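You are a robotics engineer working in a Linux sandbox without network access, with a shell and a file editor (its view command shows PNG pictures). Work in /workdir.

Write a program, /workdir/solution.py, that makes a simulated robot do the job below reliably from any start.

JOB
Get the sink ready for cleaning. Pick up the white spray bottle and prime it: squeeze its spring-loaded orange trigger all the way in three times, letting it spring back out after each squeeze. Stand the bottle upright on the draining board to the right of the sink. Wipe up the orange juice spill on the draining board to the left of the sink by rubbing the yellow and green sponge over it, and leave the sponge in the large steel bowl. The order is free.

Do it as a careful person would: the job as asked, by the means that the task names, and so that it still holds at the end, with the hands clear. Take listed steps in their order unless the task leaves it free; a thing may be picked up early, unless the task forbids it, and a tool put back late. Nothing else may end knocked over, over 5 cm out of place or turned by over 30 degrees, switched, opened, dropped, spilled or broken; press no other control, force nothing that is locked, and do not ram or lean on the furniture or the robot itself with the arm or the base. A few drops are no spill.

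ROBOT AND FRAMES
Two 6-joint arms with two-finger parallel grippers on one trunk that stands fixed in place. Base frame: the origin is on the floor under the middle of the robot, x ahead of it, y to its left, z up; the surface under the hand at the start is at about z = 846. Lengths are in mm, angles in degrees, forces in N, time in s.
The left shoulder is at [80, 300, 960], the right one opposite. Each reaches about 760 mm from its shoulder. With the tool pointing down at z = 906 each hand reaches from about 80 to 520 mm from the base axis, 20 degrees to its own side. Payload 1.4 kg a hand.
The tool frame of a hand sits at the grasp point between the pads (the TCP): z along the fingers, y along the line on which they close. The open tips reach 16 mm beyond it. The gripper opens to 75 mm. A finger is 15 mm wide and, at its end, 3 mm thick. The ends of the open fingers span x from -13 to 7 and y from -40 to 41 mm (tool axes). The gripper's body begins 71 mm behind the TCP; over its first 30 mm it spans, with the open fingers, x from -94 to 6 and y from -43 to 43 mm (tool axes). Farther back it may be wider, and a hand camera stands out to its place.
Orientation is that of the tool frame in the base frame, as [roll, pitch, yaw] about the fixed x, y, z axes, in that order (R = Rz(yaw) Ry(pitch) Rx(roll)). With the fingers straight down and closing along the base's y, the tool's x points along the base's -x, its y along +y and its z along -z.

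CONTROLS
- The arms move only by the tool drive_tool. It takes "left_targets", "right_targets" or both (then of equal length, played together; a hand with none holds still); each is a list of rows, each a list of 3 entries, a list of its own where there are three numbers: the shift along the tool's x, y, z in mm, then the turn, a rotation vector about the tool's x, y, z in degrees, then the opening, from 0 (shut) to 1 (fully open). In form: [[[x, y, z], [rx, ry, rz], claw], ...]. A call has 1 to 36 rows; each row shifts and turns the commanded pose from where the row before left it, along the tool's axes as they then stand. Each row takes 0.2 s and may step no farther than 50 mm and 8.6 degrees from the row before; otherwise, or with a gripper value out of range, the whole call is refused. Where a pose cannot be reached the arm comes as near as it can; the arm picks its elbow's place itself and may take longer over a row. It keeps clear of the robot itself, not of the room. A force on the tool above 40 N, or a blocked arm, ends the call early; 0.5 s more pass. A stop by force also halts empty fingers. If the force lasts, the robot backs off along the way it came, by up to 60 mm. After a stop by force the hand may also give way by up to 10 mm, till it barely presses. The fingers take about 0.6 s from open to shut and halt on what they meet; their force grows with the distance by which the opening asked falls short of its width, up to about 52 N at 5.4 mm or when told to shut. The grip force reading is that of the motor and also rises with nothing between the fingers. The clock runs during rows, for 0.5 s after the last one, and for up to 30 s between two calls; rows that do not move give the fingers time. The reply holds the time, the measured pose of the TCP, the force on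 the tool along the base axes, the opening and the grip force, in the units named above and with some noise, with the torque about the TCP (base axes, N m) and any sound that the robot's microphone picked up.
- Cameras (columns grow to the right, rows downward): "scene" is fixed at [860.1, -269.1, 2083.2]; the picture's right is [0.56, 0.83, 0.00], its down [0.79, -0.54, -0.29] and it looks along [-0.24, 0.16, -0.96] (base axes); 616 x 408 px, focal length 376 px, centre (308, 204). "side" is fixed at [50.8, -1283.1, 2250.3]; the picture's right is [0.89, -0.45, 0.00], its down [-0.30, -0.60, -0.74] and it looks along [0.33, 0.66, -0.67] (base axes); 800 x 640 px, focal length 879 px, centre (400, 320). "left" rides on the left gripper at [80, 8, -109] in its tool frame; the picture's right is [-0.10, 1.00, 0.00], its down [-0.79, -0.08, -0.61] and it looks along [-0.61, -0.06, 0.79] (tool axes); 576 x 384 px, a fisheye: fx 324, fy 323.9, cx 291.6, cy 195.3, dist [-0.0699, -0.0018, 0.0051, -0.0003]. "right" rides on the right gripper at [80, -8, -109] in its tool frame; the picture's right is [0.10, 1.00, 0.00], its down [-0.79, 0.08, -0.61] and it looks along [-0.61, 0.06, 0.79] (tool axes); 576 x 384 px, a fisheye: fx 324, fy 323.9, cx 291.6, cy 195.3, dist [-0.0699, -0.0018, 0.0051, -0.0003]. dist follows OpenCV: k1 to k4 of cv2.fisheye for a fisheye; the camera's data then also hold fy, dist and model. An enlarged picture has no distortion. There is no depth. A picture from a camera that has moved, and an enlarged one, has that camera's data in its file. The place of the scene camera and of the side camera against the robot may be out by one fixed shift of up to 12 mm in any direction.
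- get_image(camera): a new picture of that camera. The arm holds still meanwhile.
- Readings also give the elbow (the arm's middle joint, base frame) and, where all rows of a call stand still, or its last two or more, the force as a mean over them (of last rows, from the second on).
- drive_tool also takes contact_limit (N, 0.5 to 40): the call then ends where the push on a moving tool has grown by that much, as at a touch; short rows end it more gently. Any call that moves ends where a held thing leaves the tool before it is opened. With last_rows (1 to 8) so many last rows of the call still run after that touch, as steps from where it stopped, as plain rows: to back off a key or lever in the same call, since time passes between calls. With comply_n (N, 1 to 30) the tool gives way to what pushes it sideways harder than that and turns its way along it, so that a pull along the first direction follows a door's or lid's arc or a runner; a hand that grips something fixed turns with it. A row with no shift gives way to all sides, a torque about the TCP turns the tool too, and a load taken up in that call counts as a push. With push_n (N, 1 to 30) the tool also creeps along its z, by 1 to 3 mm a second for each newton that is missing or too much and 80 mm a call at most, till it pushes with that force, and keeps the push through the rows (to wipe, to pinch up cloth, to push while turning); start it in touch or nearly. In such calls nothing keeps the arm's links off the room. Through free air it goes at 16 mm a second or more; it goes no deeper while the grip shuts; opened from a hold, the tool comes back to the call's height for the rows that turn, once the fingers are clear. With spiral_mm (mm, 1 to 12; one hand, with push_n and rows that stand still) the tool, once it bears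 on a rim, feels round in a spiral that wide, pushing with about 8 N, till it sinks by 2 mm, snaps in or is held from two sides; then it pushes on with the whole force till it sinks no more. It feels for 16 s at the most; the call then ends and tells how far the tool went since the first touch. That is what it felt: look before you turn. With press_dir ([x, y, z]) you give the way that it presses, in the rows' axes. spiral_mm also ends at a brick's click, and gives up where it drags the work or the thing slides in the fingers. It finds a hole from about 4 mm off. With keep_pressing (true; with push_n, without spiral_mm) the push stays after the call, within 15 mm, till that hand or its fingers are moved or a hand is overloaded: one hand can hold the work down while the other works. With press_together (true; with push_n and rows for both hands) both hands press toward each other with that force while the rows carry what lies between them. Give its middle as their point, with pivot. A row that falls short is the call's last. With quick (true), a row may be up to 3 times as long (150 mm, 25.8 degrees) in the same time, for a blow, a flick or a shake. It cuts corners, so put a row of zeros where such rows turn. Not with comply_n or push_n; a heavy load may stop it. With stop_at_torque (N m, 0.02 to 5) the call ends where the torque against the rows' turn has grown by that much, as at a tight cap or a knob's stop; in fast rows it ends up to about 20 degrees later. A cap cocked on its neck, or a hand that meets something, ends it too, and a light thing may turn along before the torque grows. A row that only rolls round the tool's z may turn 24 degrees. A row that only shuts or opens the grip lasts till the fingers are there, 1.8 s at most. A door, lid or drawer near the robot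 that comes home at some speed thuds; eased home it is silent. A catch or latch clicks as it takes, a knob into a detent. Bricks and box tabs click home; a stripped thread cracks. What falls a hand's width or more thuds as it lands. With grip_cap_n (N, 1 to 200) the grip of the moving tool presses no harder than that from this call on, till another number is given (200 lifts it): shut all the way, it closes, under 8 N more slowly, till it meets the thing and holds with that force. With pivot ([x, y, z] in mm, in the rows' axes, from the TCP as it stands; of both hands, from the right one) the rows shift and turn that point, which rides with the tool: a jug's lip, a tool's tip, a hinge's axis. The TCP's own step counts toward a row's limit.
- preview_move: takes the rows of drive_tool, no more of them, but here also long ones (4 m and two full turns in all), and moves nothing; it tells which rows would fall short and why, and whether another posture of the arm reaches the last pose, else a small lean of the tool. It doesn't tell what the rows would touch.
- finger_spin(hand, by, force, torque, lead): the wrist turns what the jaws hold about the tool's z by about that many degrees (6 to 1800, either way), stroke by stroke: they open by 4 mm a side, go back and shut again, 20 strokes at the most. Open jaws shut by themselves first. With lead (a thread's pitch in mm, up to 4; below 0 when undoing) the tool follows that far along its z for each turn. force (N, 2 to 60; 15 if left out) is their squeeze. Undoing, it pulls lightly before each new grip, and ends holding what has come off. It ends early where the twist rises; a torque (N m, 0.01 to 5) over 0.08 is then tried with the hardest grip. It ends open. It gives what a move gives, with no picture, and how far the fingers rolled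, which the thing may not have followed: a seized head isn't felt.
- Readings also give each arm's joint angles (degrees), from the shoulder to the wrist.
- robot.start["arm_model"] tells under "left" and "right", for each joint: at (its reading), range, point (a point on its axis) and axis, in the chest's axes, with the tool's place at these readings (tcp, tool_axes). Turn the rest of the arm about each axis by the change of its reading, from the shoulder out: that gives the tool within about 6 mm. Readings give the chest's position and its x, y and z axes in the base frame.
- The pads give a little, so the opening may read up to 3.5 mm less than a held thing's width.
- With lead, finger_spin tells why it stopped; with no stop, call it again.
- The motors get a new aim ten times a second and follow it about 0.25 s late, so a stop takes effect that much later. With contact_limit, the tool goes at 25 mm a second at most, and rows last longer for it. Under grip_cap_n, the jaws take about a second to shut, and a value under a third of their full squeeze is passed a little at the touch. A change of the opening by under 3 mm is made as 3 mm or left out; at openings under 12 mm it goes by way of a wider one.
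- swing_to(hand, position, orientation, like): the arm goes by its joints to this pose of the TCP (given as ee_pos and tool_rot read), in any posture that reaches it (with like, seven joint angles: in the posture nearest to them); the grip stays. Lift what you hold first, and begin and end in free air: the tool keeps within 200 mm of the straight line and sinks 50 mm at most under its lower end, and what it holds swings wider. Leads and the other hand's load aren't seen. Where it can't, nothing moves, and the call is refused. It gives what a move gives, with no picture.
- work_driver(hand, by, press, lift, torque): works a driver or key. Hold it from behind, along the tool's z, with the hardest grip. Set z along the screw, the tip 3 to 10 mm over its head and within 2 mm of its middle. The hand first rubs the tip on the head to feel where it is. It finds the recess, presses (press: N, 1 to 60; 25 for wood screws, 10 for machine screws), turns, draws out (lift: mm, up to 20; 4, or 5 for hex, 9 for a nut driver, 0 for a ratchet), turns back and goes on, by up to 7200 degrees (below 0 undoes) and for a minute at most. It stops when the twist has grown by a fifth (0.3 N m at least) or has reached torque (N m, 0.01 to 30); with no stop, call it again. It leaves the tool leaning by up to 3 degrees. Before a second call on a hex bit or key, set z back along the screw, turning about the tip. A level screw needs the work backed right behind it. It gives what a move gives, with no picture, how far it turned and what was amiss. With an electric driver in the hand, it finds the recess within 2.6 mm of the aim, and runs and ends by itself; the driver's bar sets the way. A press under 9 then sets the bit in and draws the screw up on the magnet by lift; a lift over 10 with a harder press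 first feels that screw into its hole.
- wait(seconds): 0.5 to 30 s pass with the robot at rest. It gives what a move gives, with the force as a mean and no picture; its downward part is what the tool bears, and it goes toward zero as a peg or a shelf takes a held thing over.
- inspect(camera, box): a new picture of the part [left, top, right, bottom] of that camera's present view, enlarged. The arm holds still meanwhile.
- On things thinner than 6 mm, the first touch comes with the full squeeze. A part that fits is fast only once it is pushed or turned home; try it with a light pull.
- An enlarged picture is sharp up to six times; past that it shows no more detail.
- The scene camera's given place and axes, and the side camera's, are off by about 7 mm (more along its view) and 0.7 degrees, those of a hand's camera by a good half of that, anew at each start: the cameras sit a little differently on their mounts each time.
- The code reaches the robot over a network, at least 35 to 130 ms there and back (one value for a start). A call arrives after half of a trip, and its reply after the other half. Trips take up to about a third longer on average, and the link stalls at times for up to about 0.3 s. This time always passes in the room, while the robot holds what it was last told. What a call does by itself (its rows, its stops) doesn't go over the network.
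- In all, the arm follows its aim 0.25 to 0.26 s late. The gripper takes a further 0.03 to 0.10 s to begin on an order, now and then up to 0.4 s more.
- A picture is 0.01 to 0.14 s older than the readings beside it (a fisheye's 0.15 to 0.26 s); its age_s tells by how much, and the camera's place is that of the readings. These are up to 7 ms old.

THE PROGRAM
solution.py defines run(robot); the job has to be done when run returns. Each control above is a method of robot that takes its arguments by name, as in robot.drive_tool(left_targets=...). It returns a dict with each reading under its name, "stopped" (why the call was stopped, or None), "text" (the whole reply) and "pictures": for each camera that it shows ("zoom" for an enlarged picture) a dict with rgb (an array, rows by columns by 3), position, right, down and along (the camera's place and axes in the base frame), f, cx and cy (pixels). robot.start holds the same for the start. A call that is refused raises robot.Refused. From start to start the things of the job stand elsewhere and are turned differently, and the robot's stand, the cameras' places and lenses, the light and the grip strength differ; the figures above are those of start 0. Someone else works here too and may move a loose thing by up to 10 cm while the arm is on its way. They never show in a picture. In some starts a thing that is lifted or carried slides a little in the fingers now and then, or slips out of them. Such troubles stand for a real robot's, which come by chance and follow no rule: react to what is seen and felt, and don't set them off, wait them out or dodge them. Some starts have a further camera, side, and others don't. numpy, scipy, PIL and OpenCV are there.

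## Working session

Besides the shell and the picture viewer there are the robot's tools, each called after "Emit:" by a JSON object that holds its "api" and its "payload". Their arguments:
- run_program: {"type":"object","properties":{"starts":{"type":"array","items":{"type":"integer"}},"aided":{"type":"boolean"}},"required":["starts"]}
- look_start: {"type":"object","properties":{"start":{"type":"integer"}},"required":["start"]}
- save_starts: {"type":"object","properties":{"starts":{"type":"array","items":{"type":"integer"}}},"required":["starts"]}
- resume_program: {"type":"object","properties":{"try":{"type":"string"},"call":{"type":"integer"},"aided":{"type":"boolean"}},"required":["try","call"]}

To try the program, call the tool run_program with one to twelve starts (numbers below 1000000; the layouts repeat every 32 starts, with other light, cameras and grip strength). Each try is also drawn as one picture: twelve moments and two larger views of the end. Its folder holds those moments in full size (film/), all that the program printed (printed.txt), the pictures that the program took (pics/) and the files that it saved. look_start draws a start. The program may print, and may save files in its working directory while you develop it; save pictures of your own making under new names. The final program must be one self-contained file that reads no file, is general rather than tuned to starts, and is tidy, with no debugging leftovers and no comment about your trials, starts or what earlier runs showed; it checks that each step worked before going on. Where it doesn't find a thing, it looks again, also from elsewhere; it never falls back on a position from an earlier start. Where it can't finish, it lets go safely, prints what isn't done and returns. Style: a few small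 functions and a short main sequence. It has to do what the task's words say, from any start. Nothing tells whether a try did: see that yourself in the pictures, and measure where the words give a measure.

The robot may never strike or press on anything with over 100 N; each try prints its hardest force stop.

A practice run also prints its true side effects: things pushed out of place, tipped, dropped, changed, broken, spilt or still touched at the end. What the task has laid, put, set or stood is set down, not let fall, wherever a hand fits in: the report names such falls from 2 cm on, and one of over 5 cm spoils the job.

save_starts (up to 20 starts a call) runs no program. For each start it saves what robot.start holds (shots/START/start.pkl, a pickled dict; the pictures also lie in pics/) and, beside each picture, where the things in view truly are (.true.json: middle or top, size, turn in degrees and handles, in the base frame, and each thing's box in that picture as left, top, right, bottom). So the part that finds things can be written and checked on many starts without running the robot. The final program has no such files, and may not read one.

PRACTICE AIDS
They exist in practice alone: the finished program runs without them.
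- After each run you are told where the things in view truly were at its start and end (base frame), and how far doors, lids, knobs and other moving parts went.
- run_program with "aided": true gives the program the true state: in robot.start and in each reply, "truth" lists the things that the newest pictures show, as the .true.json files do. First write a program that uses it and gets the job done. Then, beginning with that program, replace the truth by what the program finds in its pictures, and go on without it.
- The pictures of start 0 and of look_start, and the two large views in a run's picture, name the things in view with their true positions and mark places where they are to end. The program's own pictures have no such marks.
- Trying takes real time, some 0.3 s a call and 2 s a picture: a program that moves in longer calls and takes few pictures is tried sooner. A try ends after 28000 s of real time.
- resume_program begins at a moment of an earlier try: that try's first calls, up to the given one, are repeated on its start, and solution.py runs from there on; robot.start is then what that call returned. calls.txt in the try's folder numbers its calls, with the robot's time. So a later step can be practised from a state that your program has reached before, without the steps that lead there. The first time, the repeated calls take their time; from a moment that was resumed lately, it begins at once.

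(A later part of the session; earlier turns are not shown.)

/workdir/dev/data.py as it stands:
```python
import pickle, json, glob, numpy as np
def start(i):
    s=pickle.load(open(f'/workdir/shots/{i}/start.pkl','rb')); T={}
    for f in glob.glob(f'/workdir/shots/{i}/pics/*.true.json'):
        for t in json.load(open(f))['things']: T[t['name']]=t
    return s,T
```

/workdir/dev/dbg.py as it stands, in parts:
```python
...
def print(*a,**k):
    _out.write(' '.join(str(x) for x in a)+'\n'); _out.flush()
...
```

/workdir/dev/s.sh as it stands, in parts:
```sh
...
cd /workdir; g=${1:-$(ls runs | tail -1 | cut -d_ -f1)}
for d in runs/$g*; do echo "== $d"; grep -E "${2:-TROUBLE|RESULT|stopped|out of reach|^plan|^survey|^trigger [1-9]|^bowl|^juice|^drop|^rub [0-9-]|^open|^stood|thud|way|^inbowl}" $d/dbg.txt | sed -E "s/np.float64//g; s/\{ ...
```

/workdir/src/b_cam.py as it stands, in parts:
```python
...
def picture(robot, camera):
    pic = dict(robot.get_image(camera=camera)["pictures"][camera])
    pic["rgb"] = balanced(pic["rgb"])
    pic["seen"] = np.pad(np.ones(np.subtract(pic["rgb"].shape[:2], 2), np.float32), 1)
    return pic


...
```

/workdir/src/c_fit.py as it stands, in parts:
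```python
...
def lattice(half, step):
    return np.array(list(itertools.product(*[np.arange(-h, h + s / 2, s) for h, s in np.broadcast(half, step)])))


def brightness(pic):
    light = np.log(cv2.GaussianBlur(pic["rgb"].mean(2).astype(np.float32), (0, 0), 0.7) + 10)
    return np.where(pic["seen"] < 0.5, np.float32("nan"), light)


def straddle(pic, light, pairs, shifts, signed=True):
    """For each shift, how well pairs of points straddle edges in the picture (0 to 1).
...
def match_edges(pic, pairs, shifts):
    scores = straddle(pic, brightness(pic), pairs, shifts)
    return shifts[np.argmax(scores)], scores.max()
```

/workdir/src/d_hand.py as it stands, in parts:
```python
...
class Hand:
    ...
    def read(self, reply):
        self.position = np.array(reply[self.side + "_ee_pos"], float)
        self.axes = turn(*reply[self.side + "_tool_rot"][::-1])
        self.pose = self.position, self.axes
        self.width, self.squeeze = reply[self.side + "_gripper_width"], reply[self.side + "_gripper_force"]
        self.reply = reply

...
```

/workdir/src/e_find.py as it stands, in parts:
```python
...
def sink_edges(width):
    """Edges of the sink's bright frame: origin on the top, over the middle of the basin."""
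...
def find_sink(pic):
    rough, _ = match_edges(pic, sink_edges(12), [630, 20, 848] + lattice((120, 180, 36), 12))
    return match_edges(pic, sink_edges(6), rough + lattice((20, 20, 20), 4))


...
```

View /workdir/dev/m.png

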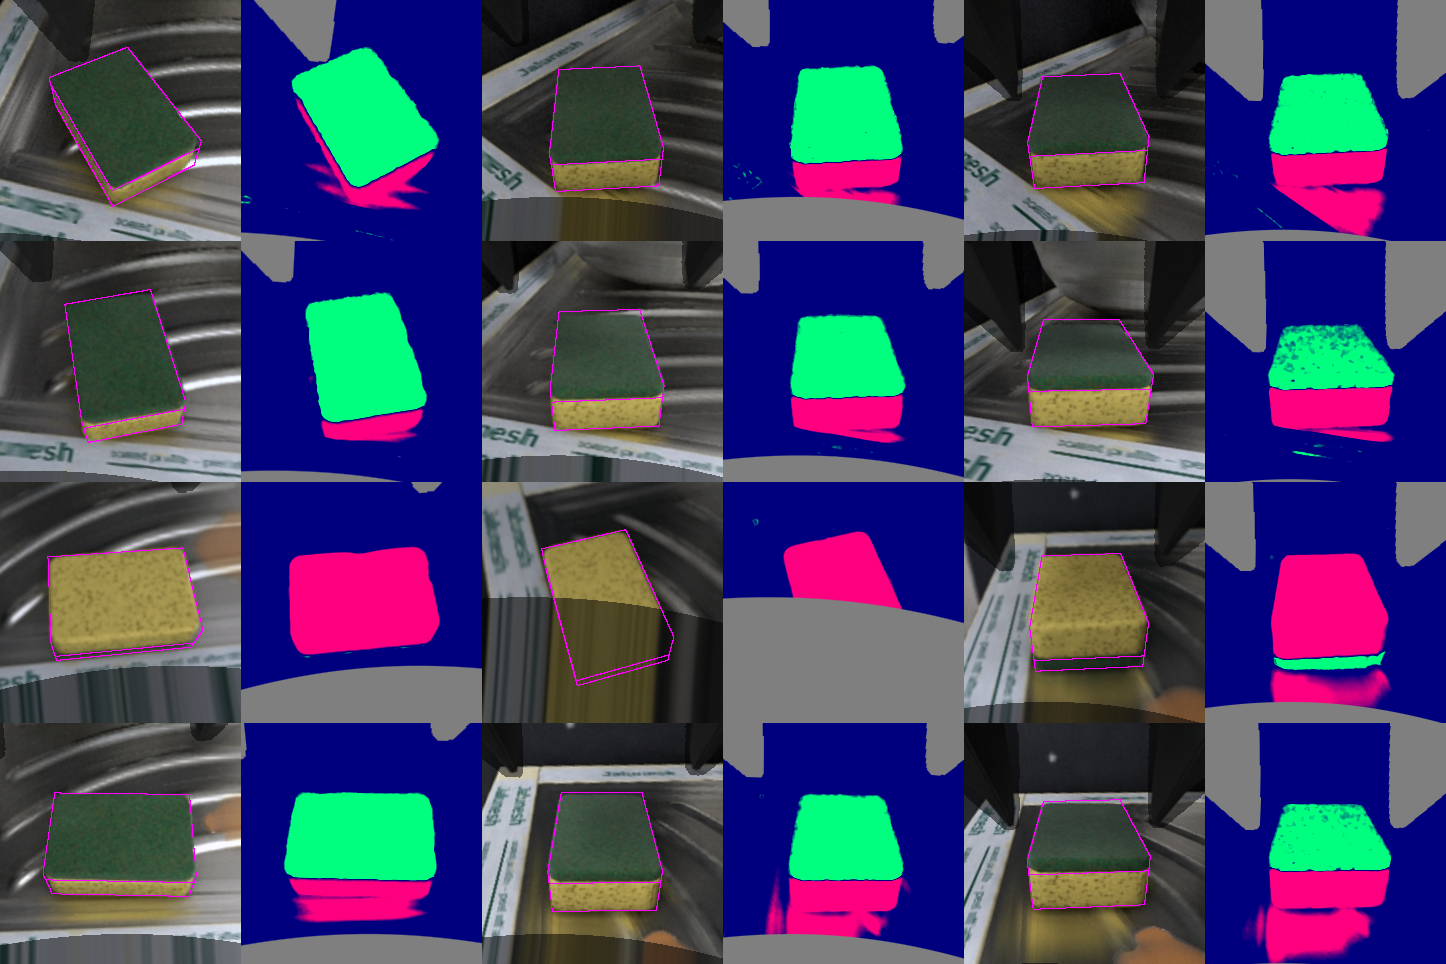

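```bash
cd /workdir; for d in runs/015*; do echo $d; grep -E "^sink|^bowl|^levelled" $d/dbg.txt | sed -E "s/np.float64//g; s/array//g; s/\{'name': 'right draining board', //; s/'size.*\}//; s/([0-9]\.[0-9]{2})[0-9]+/\1/g; s/ +/ /g"; done; sed -n 1,60p runs/015_start1/dbg.txt | cut -c1-200 | sed -E "s/ +/ /g"
```

```text
runs/015_start0
sink [(([650., 8., 868.]), np.float32(0.76)), (([638., 4., 844.]), np.float32(0.71))] 'top': [655.0, -385.0, 846.0], lens [-1.3 -0.4 -0.9] [1. 2.4 0.7]
bowl [724.3 425.1 980.6] [-1.1 0.4] 0.54 [725.0, 421.0, 919.0]
levelled [727.9 423.7 987.2]
runs/015_start1
sink [(([610., -48., 844.]), np.float32(0.85)), (([598., -40., 840.]), np.float32(0.87))] 'top': [605.0, -435.0, 846.0], lens [-6. 1.6 -4. ] [1.7 4.4 1.1]
bowl [670.1 368.6 998.1] [0.1 2.1] 0.5 [675.0, 371.0, 919.0]
levelled [669.7 362.3 997. ]
runs/015_start4
sink [(([662., 64., 816.]), np.float32(0.69)), (([650., 48., 868.]), np.float32(0.69))] 'top': [655.0, -335.0, 846.0], lens [ 1.3 -1.2 0.9] [ 3. -2. 2.]
bowl [710.7 478.6 982.7] [-0.3 -2.9] 0.56 [710.0, 477.0, 919.0]
levelled [711.8 488. 985.9]
runs/015_start5
sink [(([670., 48., 844.]), np.float32(0.84)), (([646., 48., 852.]), np.float32(0.77))] 'top': [655.0, -335.0, 846.0], lens [-1.7 -3.6 -1.1] [-1.3 1.2 -0.9]
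bowl [723.9 463.4 978.4] [-1.2 -0.1] 0.55 [725.0, 471.0, 919.0]
levelled [727.9 463.8 985.5]
runs/015_start7
sink [(([602., 60., 852.]), np.float32(0.67)), (([586., 152., 812.]), np.float32(0.59))] 'top': [605.0, -335.0, 846.0], lens [-2.7 2. -1.8] [-2.3 2.4 -1.6]
bowl [666.8 470.7 965.2] [-2.7 3.9] 0.54 [675.0, 471.0, 919.0]
levelled [676.1 457.5 984.2]
runs/015_start8
sink [(([658., 136., 836.]), np.float32(0.90)), (([650., 116., 856.]), np.float32(0.90))] 'top': [655.0, -285.0, 846.0], lens [-2. 4.8 -1.3] [ 3. -0.8 2. ]
bowl [723.7 499.1 969. ] [-2.3 -0.7] 0.52 [725.0, 521.0, 919.0]
levelled [731.6 501.6 982.1]
 l t1.1 n2 p[247.4 302.2 911.2] e[33.7 89.6 33.7] lag[-1.4 -0.5 -0.9] [11.3 0.1 11.3] w75.0 g0.1 f[ 4.5 -1.1 1.2] 
 l t2.7 n5 p[ 277.8 301.5 1035.8] e[ 0. 60.7 0. ] lag[ 2.2 -1.5 4.2] [-0. -0.7 -0. ] w75.0 g0.1 f[ 2.9 -1.9 1.5] 
 r t4.7 n2 p[ 341.2 -297.1 910.2] e[64. 89.6 63.4] lag[-3.4 -0.3 -1. ] [-0.1 0. 0. ] w75.0 g0.1 f[ 4.2 -0.6 1.5] 
 r t6.3 n5 p[ 283.5 -300.4 1042. ] e[ 0.2 59.6 0.2] lag[-3.5 0.4 -2. ] [-0.2 0.4 -0.2] w75.0 g0.0 f[1.8 1. 3.2] 
sink [(array([610., -48., 844.]), np.float32(0.8529747)), (array([598., -40., 840.]), np.float32(0.87028396))] {'name': 'right draining board', 'top': [605.0, -435.0, 846.0], 'size': [250.0, 440.0], '
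 l t9.7 n5 p[ 345.1 353.5 1169.8] e[ 3. 48. 0.1] lag[-1.1 2.5 -2. ] [-0. 0. -0.1] w75.0 g0.0 f[-3.8 -1.5 -6.9] 
bowl [670.1 368.6 998.1] [0.1 2.1] 0.5 [675.0, 371.0, 919.0]
levelled [669.7 362.3 997. ]
 l t14.7 n5 p[ 280. 301.4 1042. ] e[-0.5 60. -0.5] lag[ 0. -1.4 -2. ] [0.5 0. 0.5] w75.0 g0.0 f[-0.2 0.3 0.4] 
 r t16.5 n6 p[ 401.7 -177.6 1044.3] e[31.7 56.3 0.3] lag[2.3 3.6 3.5] [ 0.3 -0.3 -0.3] w75.0 g0.0 f[-5.1 -3.2 -4. ] 
survey right score 2420 [466.5 26. 913.6] yaw -86.8 in tool [-61.6 139.3 198.6] truth [457.0, 8.0, 832.0] 90.0 0
plan left (0, 22) 12.0 9.97590308089599
 r t27.1 n6 p[ 282.1 -298.2 1043.4] e[ 0.8 59.6 0. ] lag[-2.1 -1.8 -3.4] [-0.8 0.4 -0. ] w75.0 g0.1 f[2.9 0.2 4. ] 
 l t30.6 n14 p[ 457.9 150.8 1049.1] e[-86.2 22. 0.3] lag[ 2. -4.5 -0.8] [-0.6 0. -0.3] w75.0 g0.0 f[-8. -3.2 -3.7] 
 l t31.6 n2 p[ 460.3 148. 1003.1] e[-86.3 22. 0.9] lag[-0.4 -1.7 -4.8] [-0.5 0. -0.9] w75.0 g0.1 f[3.3 2.1 2.2] 
sight left score 450 [460.3 -16.1 908.2] yaw -91.2 in tool [ 26.1 -10.7 187.2] truth [457.0, 8.0, 832.0] 90.0 0
plan left (0, 22) 12.0 10.513930497912483
 l t37.9 n5 p[460.9 63.2 978.7] e[-91.1 21.7 0.5] lag[ 1. -0.5 -2.6] [-0. 0.3 -0.5] w75.0 g0.1 f[-5.5 0.9 -0.1] 
sight left score 588 [461.2 -1. 916.7] yaw -91.8 in tool [34.1 1.3 82.4] truth [457.0, 8.0, 832.0] 90.0 0
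 l t41.3 n2 p[462.7 35. 973.6] e[-91.6 21.5 0.8] lag[-0.4 1. -5.9] [-0.3 0.5 -0.8] w75.0 g0.0 f[1.4 0.8 2. ] 
 l t42.1 n1 p[462.1 35.6 968.2] e[-91.9 21.8 0. ] lag[-0. 1.2 -5.2] [-0.2 0.6 -0.7] w75.0 g0.1 f[-2.4 -0.6 0.4] 
sight left score 597 [461.2 2.2 918.6] yaw -92.5 in tool [33.7 0.2 49.5] truth [457.0, 8.0, 832.0] 90.0 0
 l t45.9 n2 p[460.2 3.1 953.9] e[-92.7 22.1 -0.6] lag[ 0.7 -0.1 -4. ] [-0. 0.3 -0.1] w75.0 g0.1 f[-3. 1.3 0.2] 
sight left score 492 [463.2 0.7 921.1] yaw -89.1 in tool [29.8 3.7 14.3] truth [457.0, 8.0, 832.0] 90.0 0
 l t49.4 n1 p[463.5 1. 946.9] e[-89.8 22.6 -1.6] lag[-0.5 0.5 5.5] [ 0.5 -0.2 1. ] w75.0 g0.2 f[10.7 -2. -0.6] 
 l t50.1 n1 p[464.3 1.2 956.9] e[-89.1 22. 0.1] lag[-1.6 0.1 3.7] [ 0.3 -0.1 0.6] w75.0 g0.1 f[ 5.8 -1. 0.5] 
 l t54.5 n2 p[462.9 1.6 954.7] e[-88.9 22.2 0.8] lag[-0.2 -0.3 5.9] [ 0.2 -0.3 -0.1] w24.6 g14.4 f[-0.5 0.6 0.4] {'grip_cap_n': 12} 
 l t56.0 n2 p[465.5 1.4 954.9] e[-88.3 22.2 1.6] lag[-2.8 -0.1 5.7] [-0.5 -0.3 -0.9] w23.7 g59.1 f[ 2.4 -0.6 -1.3] {'grip_cap_n': 200} 
 l t62.8 n31 p[ 507.7 -102.2 984.9] e[11.4 21.6 -0.5] lag[10.4 -2.2 54.7] [ 0.9 -6.3 -8. ] w23.7 g59.4 f[ 1.2 -3.3 -4.4] 
over [ 507.7 -102.2 984.9] bottle [[511.0, -99.0, 856.0], -168.0, 1] sponge [376.0, 363.0, 862.0] [876.0, 876.0, 862.0, 876.0] bowl [[675.0, 371.0, 919.0], 0]
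 l t64.3 n4 p[ 508.8 -103.7 965. ] e[11.3 21.4 -0.9] lag[10.6 -2.5 49.7] [ 0.9 -6.1 -7.6] w23.7 g59.0 f[ 0.2 -0.8 -5.3] 
 l t65.7 n4 p[ 511.8 -102.8 959.5] e[11.6 19.4 -0.9] lag[ 8.8 -5. 30.1] [ 0.6 -4.1 -7.6] w23.9 g59.0 f[ 2.1 -5.9 0. ] 
 l t67.7 n7 p[ 513.2 -102. 958. ] e[12.6 21.4 -0.5] lag[-1.4 -0.8 -0.5] [-0.6 0.6 0.5] w23.7 g59.1 f[ 2. 0.8 -2.3] 
stood [ 513.2 -102. 958. ] bottle [[514.0, -98.0, 832.0], -167.0, 1] sponge [376.0, 363.0, 862.0] [876.0, 876.0, 862.0, 876.0] bowl [[675.0, 371.0, 919.0], 0]
 l t69.6 n2 p[ 513.6 -101.3 957.5] e[12.8 21.4 -0.5] lag[-1.8 -1.5 0. ] [-0.8 0.6 0.5] w75.0 g0.0 f[-0.6 2.7 -0.9] {'grip_cap_n': 200} 
 l t71.0 n4 p[ 440.2 -120. 978.3] e[12. 22.5 0.6] lag[-1. 1.8 9.2] [-0. -0.5 -0.6] w75.0 g0.0 f[ 4.4 -9.2 0.4] 
 l t72.2 n3 p[ 439.5 -116.4 1065.2] e[11.2 22. -1.1] lag[0. 0. 0.] [0. 0. 0.] w75.0 g0.1 f[0. 2. 0.7] ["left hand out of reach, approached as far as the arm can: row 3 (row 3: the arm can't take 
 l t75.5 n13 p[ 277.8 296.7 1042.1] e[ 2.3 59.3 1.9] lag[ 2.2 3.3 -2.1] [-2.3 0.7 -1.9] w75.0 g0.1 f[ 3.6 -1.6 2.3] 
 r t77.3 n6 p[ 402. -179.2 1048.7] e[30.9 56. -0.3] lag[ 2. 5.2 -1. ] [1.1 0. 0.3] w75.0 g0.1 f[-2.9 -0.8 0.3] 
survey right score 635 [523.2 -87.1 919.2] yaw 16.1 in tool [-53.1 16.4 192. ] truth [513.0, -100.0, 832.0] -167.0 0
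plan right (0, 40) 36.0 59.088285186410204
 r t93.6 n4 p[ 426.2 -115.5 1086.6] e[16.3 40.8 -0.1] lag[1.3 0.8 2.2] [-0.2 -0.8 0.1] w75.0 g0.0 f[4.1 1.2 2.4] 
 r t94.6 n2 p[ 428.3 -113.2 1036.9] e[16.4 40.4 0.1] lag[-0.8 -1.5 1.9] [-0.3 -0.4 -0.1] w75.0 g0.1 f[5.5 1.7 3.5] 
sight right score 288 [531.8 -88. 920.6] yaw 14.4 in tool [ 19.2 -5.1 156.3] truth [513.0, -100.0, 832.0] -167.0 0
plan right (0, 40) 36.0 61.43869654858379
 r t100.2 n3 p[ 464.1 -104.2 1009. ] e[14.8 40.6 -0.2] lag[4.6 0. 2.3] [-0.5 -0.6 0.2] w75.0 g0.1 f[-4.8 -2.7 -2. ] 
 r t100.9 n1 p[ 468. -104.9 1011.7] e[14.5 39.9 0.1] lag[4.4 0.7 1.4] [-0.6 -0.4 0.1] w75.0 g0.1 f[-3.2 -2.8 -1.2] 
sight right score 276 [532.5 -90.6 919. ] yaw 13.7 in tool [ 28.9 -2.1 110.1] truth [513.0, -100.0, 832.0] -167.0 0
 r t104.5 n3 p[ 501.2 -100.6 981.8] e[13.3 40. 0.3] lag[5.2 2.7 0.7] [-0. -0.5 -0.1] w75.0 g0.1 f[-2.8 -1.7 -0.8] 
sight right score 373 [529.5 -90.9 919.4] yaw 13.9 in tool [28.7 2.8 62.9] truth [513.0, -100.0, 832.0] -167.0 0
 r t108.5 n2 p[529.2 -93.1 957.4] e[13.3 39.9 0.3] lag[ 4. 2.2 -0.1] [ 0.2 -0.4 -0.2] w75.0 g0.1 f[-6.5 -2.6 -0.5] 
sight right score 459 [527.8 -90.3 919. ] yaw 16.1 in tool [31.1 2.5 23.8] truth [513.0, -100.0, 832.0] -167.0 0
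 r t112.0 n1 p[531.5 -90.3 960.1] e[15.2 39.3 0.1] lag[-0. 0. -3.3] [0.5 0.2 0. ] w75.0 g0.0 f[2.7 3.3 1.1] 
 r t112.8 n1 p[529. -89.7 955.1] e[16.2 39.8 0.3] lag[-0.5 -0.6 -2.5] [ 0.2 0.3 -0.3] w75.0 g0.3 f[2.4 3. 3.1] 
 r t117.4 n2 p[528.2 -91.2 953.7] e[16.1 40.1 -0.1] lag[ 0.3 0.9 -1.1] [ 0.4 -0. 0.1] w24.1 g15.3 f[0.3 0.6 0.5] {'grip_cap_n': 12} 
 r t118.4 n2 p[528.3 -91.3 953.6] e[16.1 40.1 -0.1] lag[ 0.2 1. -1. ] [ 0.4 -0. 0.1] w23.9 g57.9 f[-0.4 1. 0.1] {'grip_cap_n': 200} 
 r t120.8 n10 p[ 532.3 -108.7 1064.7] e[25. 29.4 -0.5] lag[0. 0. 0.] [0. 0. 0.] w0.0 g45.0 f[-0.3 1.1 0.5] ['stopped in row 7 (right hand): the held thing left the tool; the commanded pose is now
TROUBLE the right hand was stopped in row 7 (right hand): the held thing left the tool; the commanded pose is now the measured one
 l t122.6 n2 p[ 276.3 296.5 1040.6] e[ 2.2 59.7 1.9] lag[0. 0. 0.] [0. 0. 0.] w75.0 g0.1 f[-1. -0.2 -0.3] {'grip_cap_n': 200} 
 r t124.8 n2 p[ 532.3 -108.8 1064.8] e[25.1 29.4 -0.4] lag[-0.1 0.1 0. ] [-0.1 -0. -0.1] w75.0 g0.1 f[-1.5 -0.3 -1. ] {'grip_cap_n': 200} 
```

```bash
cd /workdir; cat > dev/tk.py <<'E'
import sys,glob,os,time; sys.path.insert(0,'/workdir/dev')
exec(''.join(open(f).read() for f in sorted(glob.glob('src/[a-f]_*.py'))))
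from data import start
from multiprocessing import Pool
cv2.setNumThreads(1)
np.set_printoptions(precision=1,suppress=True,linewidth=170)
def P(s,c): return picture(SimpleNamespace(get_image=lambda camera:s),c)
def job(i):
    s,T=start(i); S=np.array(T['right draining board']['top'])+[0,385,0]; out={}
    pics=[P(s,c) for c in('scene','side') if c in s['pictures']]
    for n,pic in zip(('scene','side'),pics):
        out[n+' old']=find_sink(pic)[0]-S
        r,_=match_edges(pic, sink_edges(12), [630, 20, 848] + lattice((120, 180, 12), 12))
        out[n+' z']=match_edges(pic, sink_edges(6), r + lattice((20, 20, 12), 4))[0]-S
    sh=[630, 20, 848] + lattice((120, 180, 12), 12)
    r=sh[np.argmax(sum(straddle(p,brightness(p),sink_edges(12),sh) for p in pics))]
    out['joint']=np.mean([match_edges(p, sink_edges(6), r + lattice((20, 20, 20), 4))[0] for p in pics],0)-S
    out['joint0']=r-S
    return i,out
if __name__=='__main__':
    with Pool(2) as p: R=p.map(job,[i for i in range(52) if i!=31])
    for k in ('scene old','scene z','side old','side z','joint','joint0'):
        E=np.array([o[k] for i,o in R if k in o]); I=[i for i,o in R if k in o]
        print(k,len(E),'mean',E.mean(0),'sd',E.std(0),'max',abs(E).max(0),[(I[j],E[j].astype(int).tolist()) for j in np.argsort(-abs(E[:,:2]).max(1))[:4]])
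E
time python3 dev/tk.py
```

```text
scene old 51 mean [-4.5  5.7 -0.4] sd [11.2  9.5 11.5] max [27. 36. 30.] [(8, [3, 36, -10]), (22, [-27, 6, 6]), (30, [-27, 22, -14]), (42, [-27, 4, 10])]
scene z 51 mean [-4.5  5.7 -0.4] sd [11.3  9.7 10.8] max [27. 36. 26.] [(8, [3, 36, -10]), (22, [-27, 6, 6]), (30, [-27, 22, -14]), (42, [-27, 4, 10])]
side old 48 mean [-6.2  5.9  0.8] sd [ 7.9 11.5 10. ] max [37. 50. 26.] [(7, [-11, 50, -14]), (4, [-37, 30, -10]), (25, [1, -28, -2]), (27, [-9, 22, 2])]
side z 48 mean [-6.5  6.   0.8] sd [ 7.9 11.2  9.3] max [37. 50. 26.] [(7, [-11, 50, -14]), (4, [-37, 30, -10]), (25, [1, -28, -2]), (27, [-9, 22, 2])]
joint 51 mean [-4.3  5.5  0.5] sd [7.  6.8 8. ] max [21. 26. 26.] [(8, [-3, 26, 0]), (30, [-21, 18, -2]), (42, [-21, 4, 4]), (27, [-3, 16, 0])]
joint0 51 mean [-3.4  5.7  2.2] sd [8.9 8.6 9. ] max [23. 30. 14.] [(4, [-13, 30, -10]), (8, [11, 28, -10]), (30, [-23, 22, -10]), (22, [-23, 6, 2])]
real	0m36.382s
user	0m56.268s
sys	0m11.043s
```

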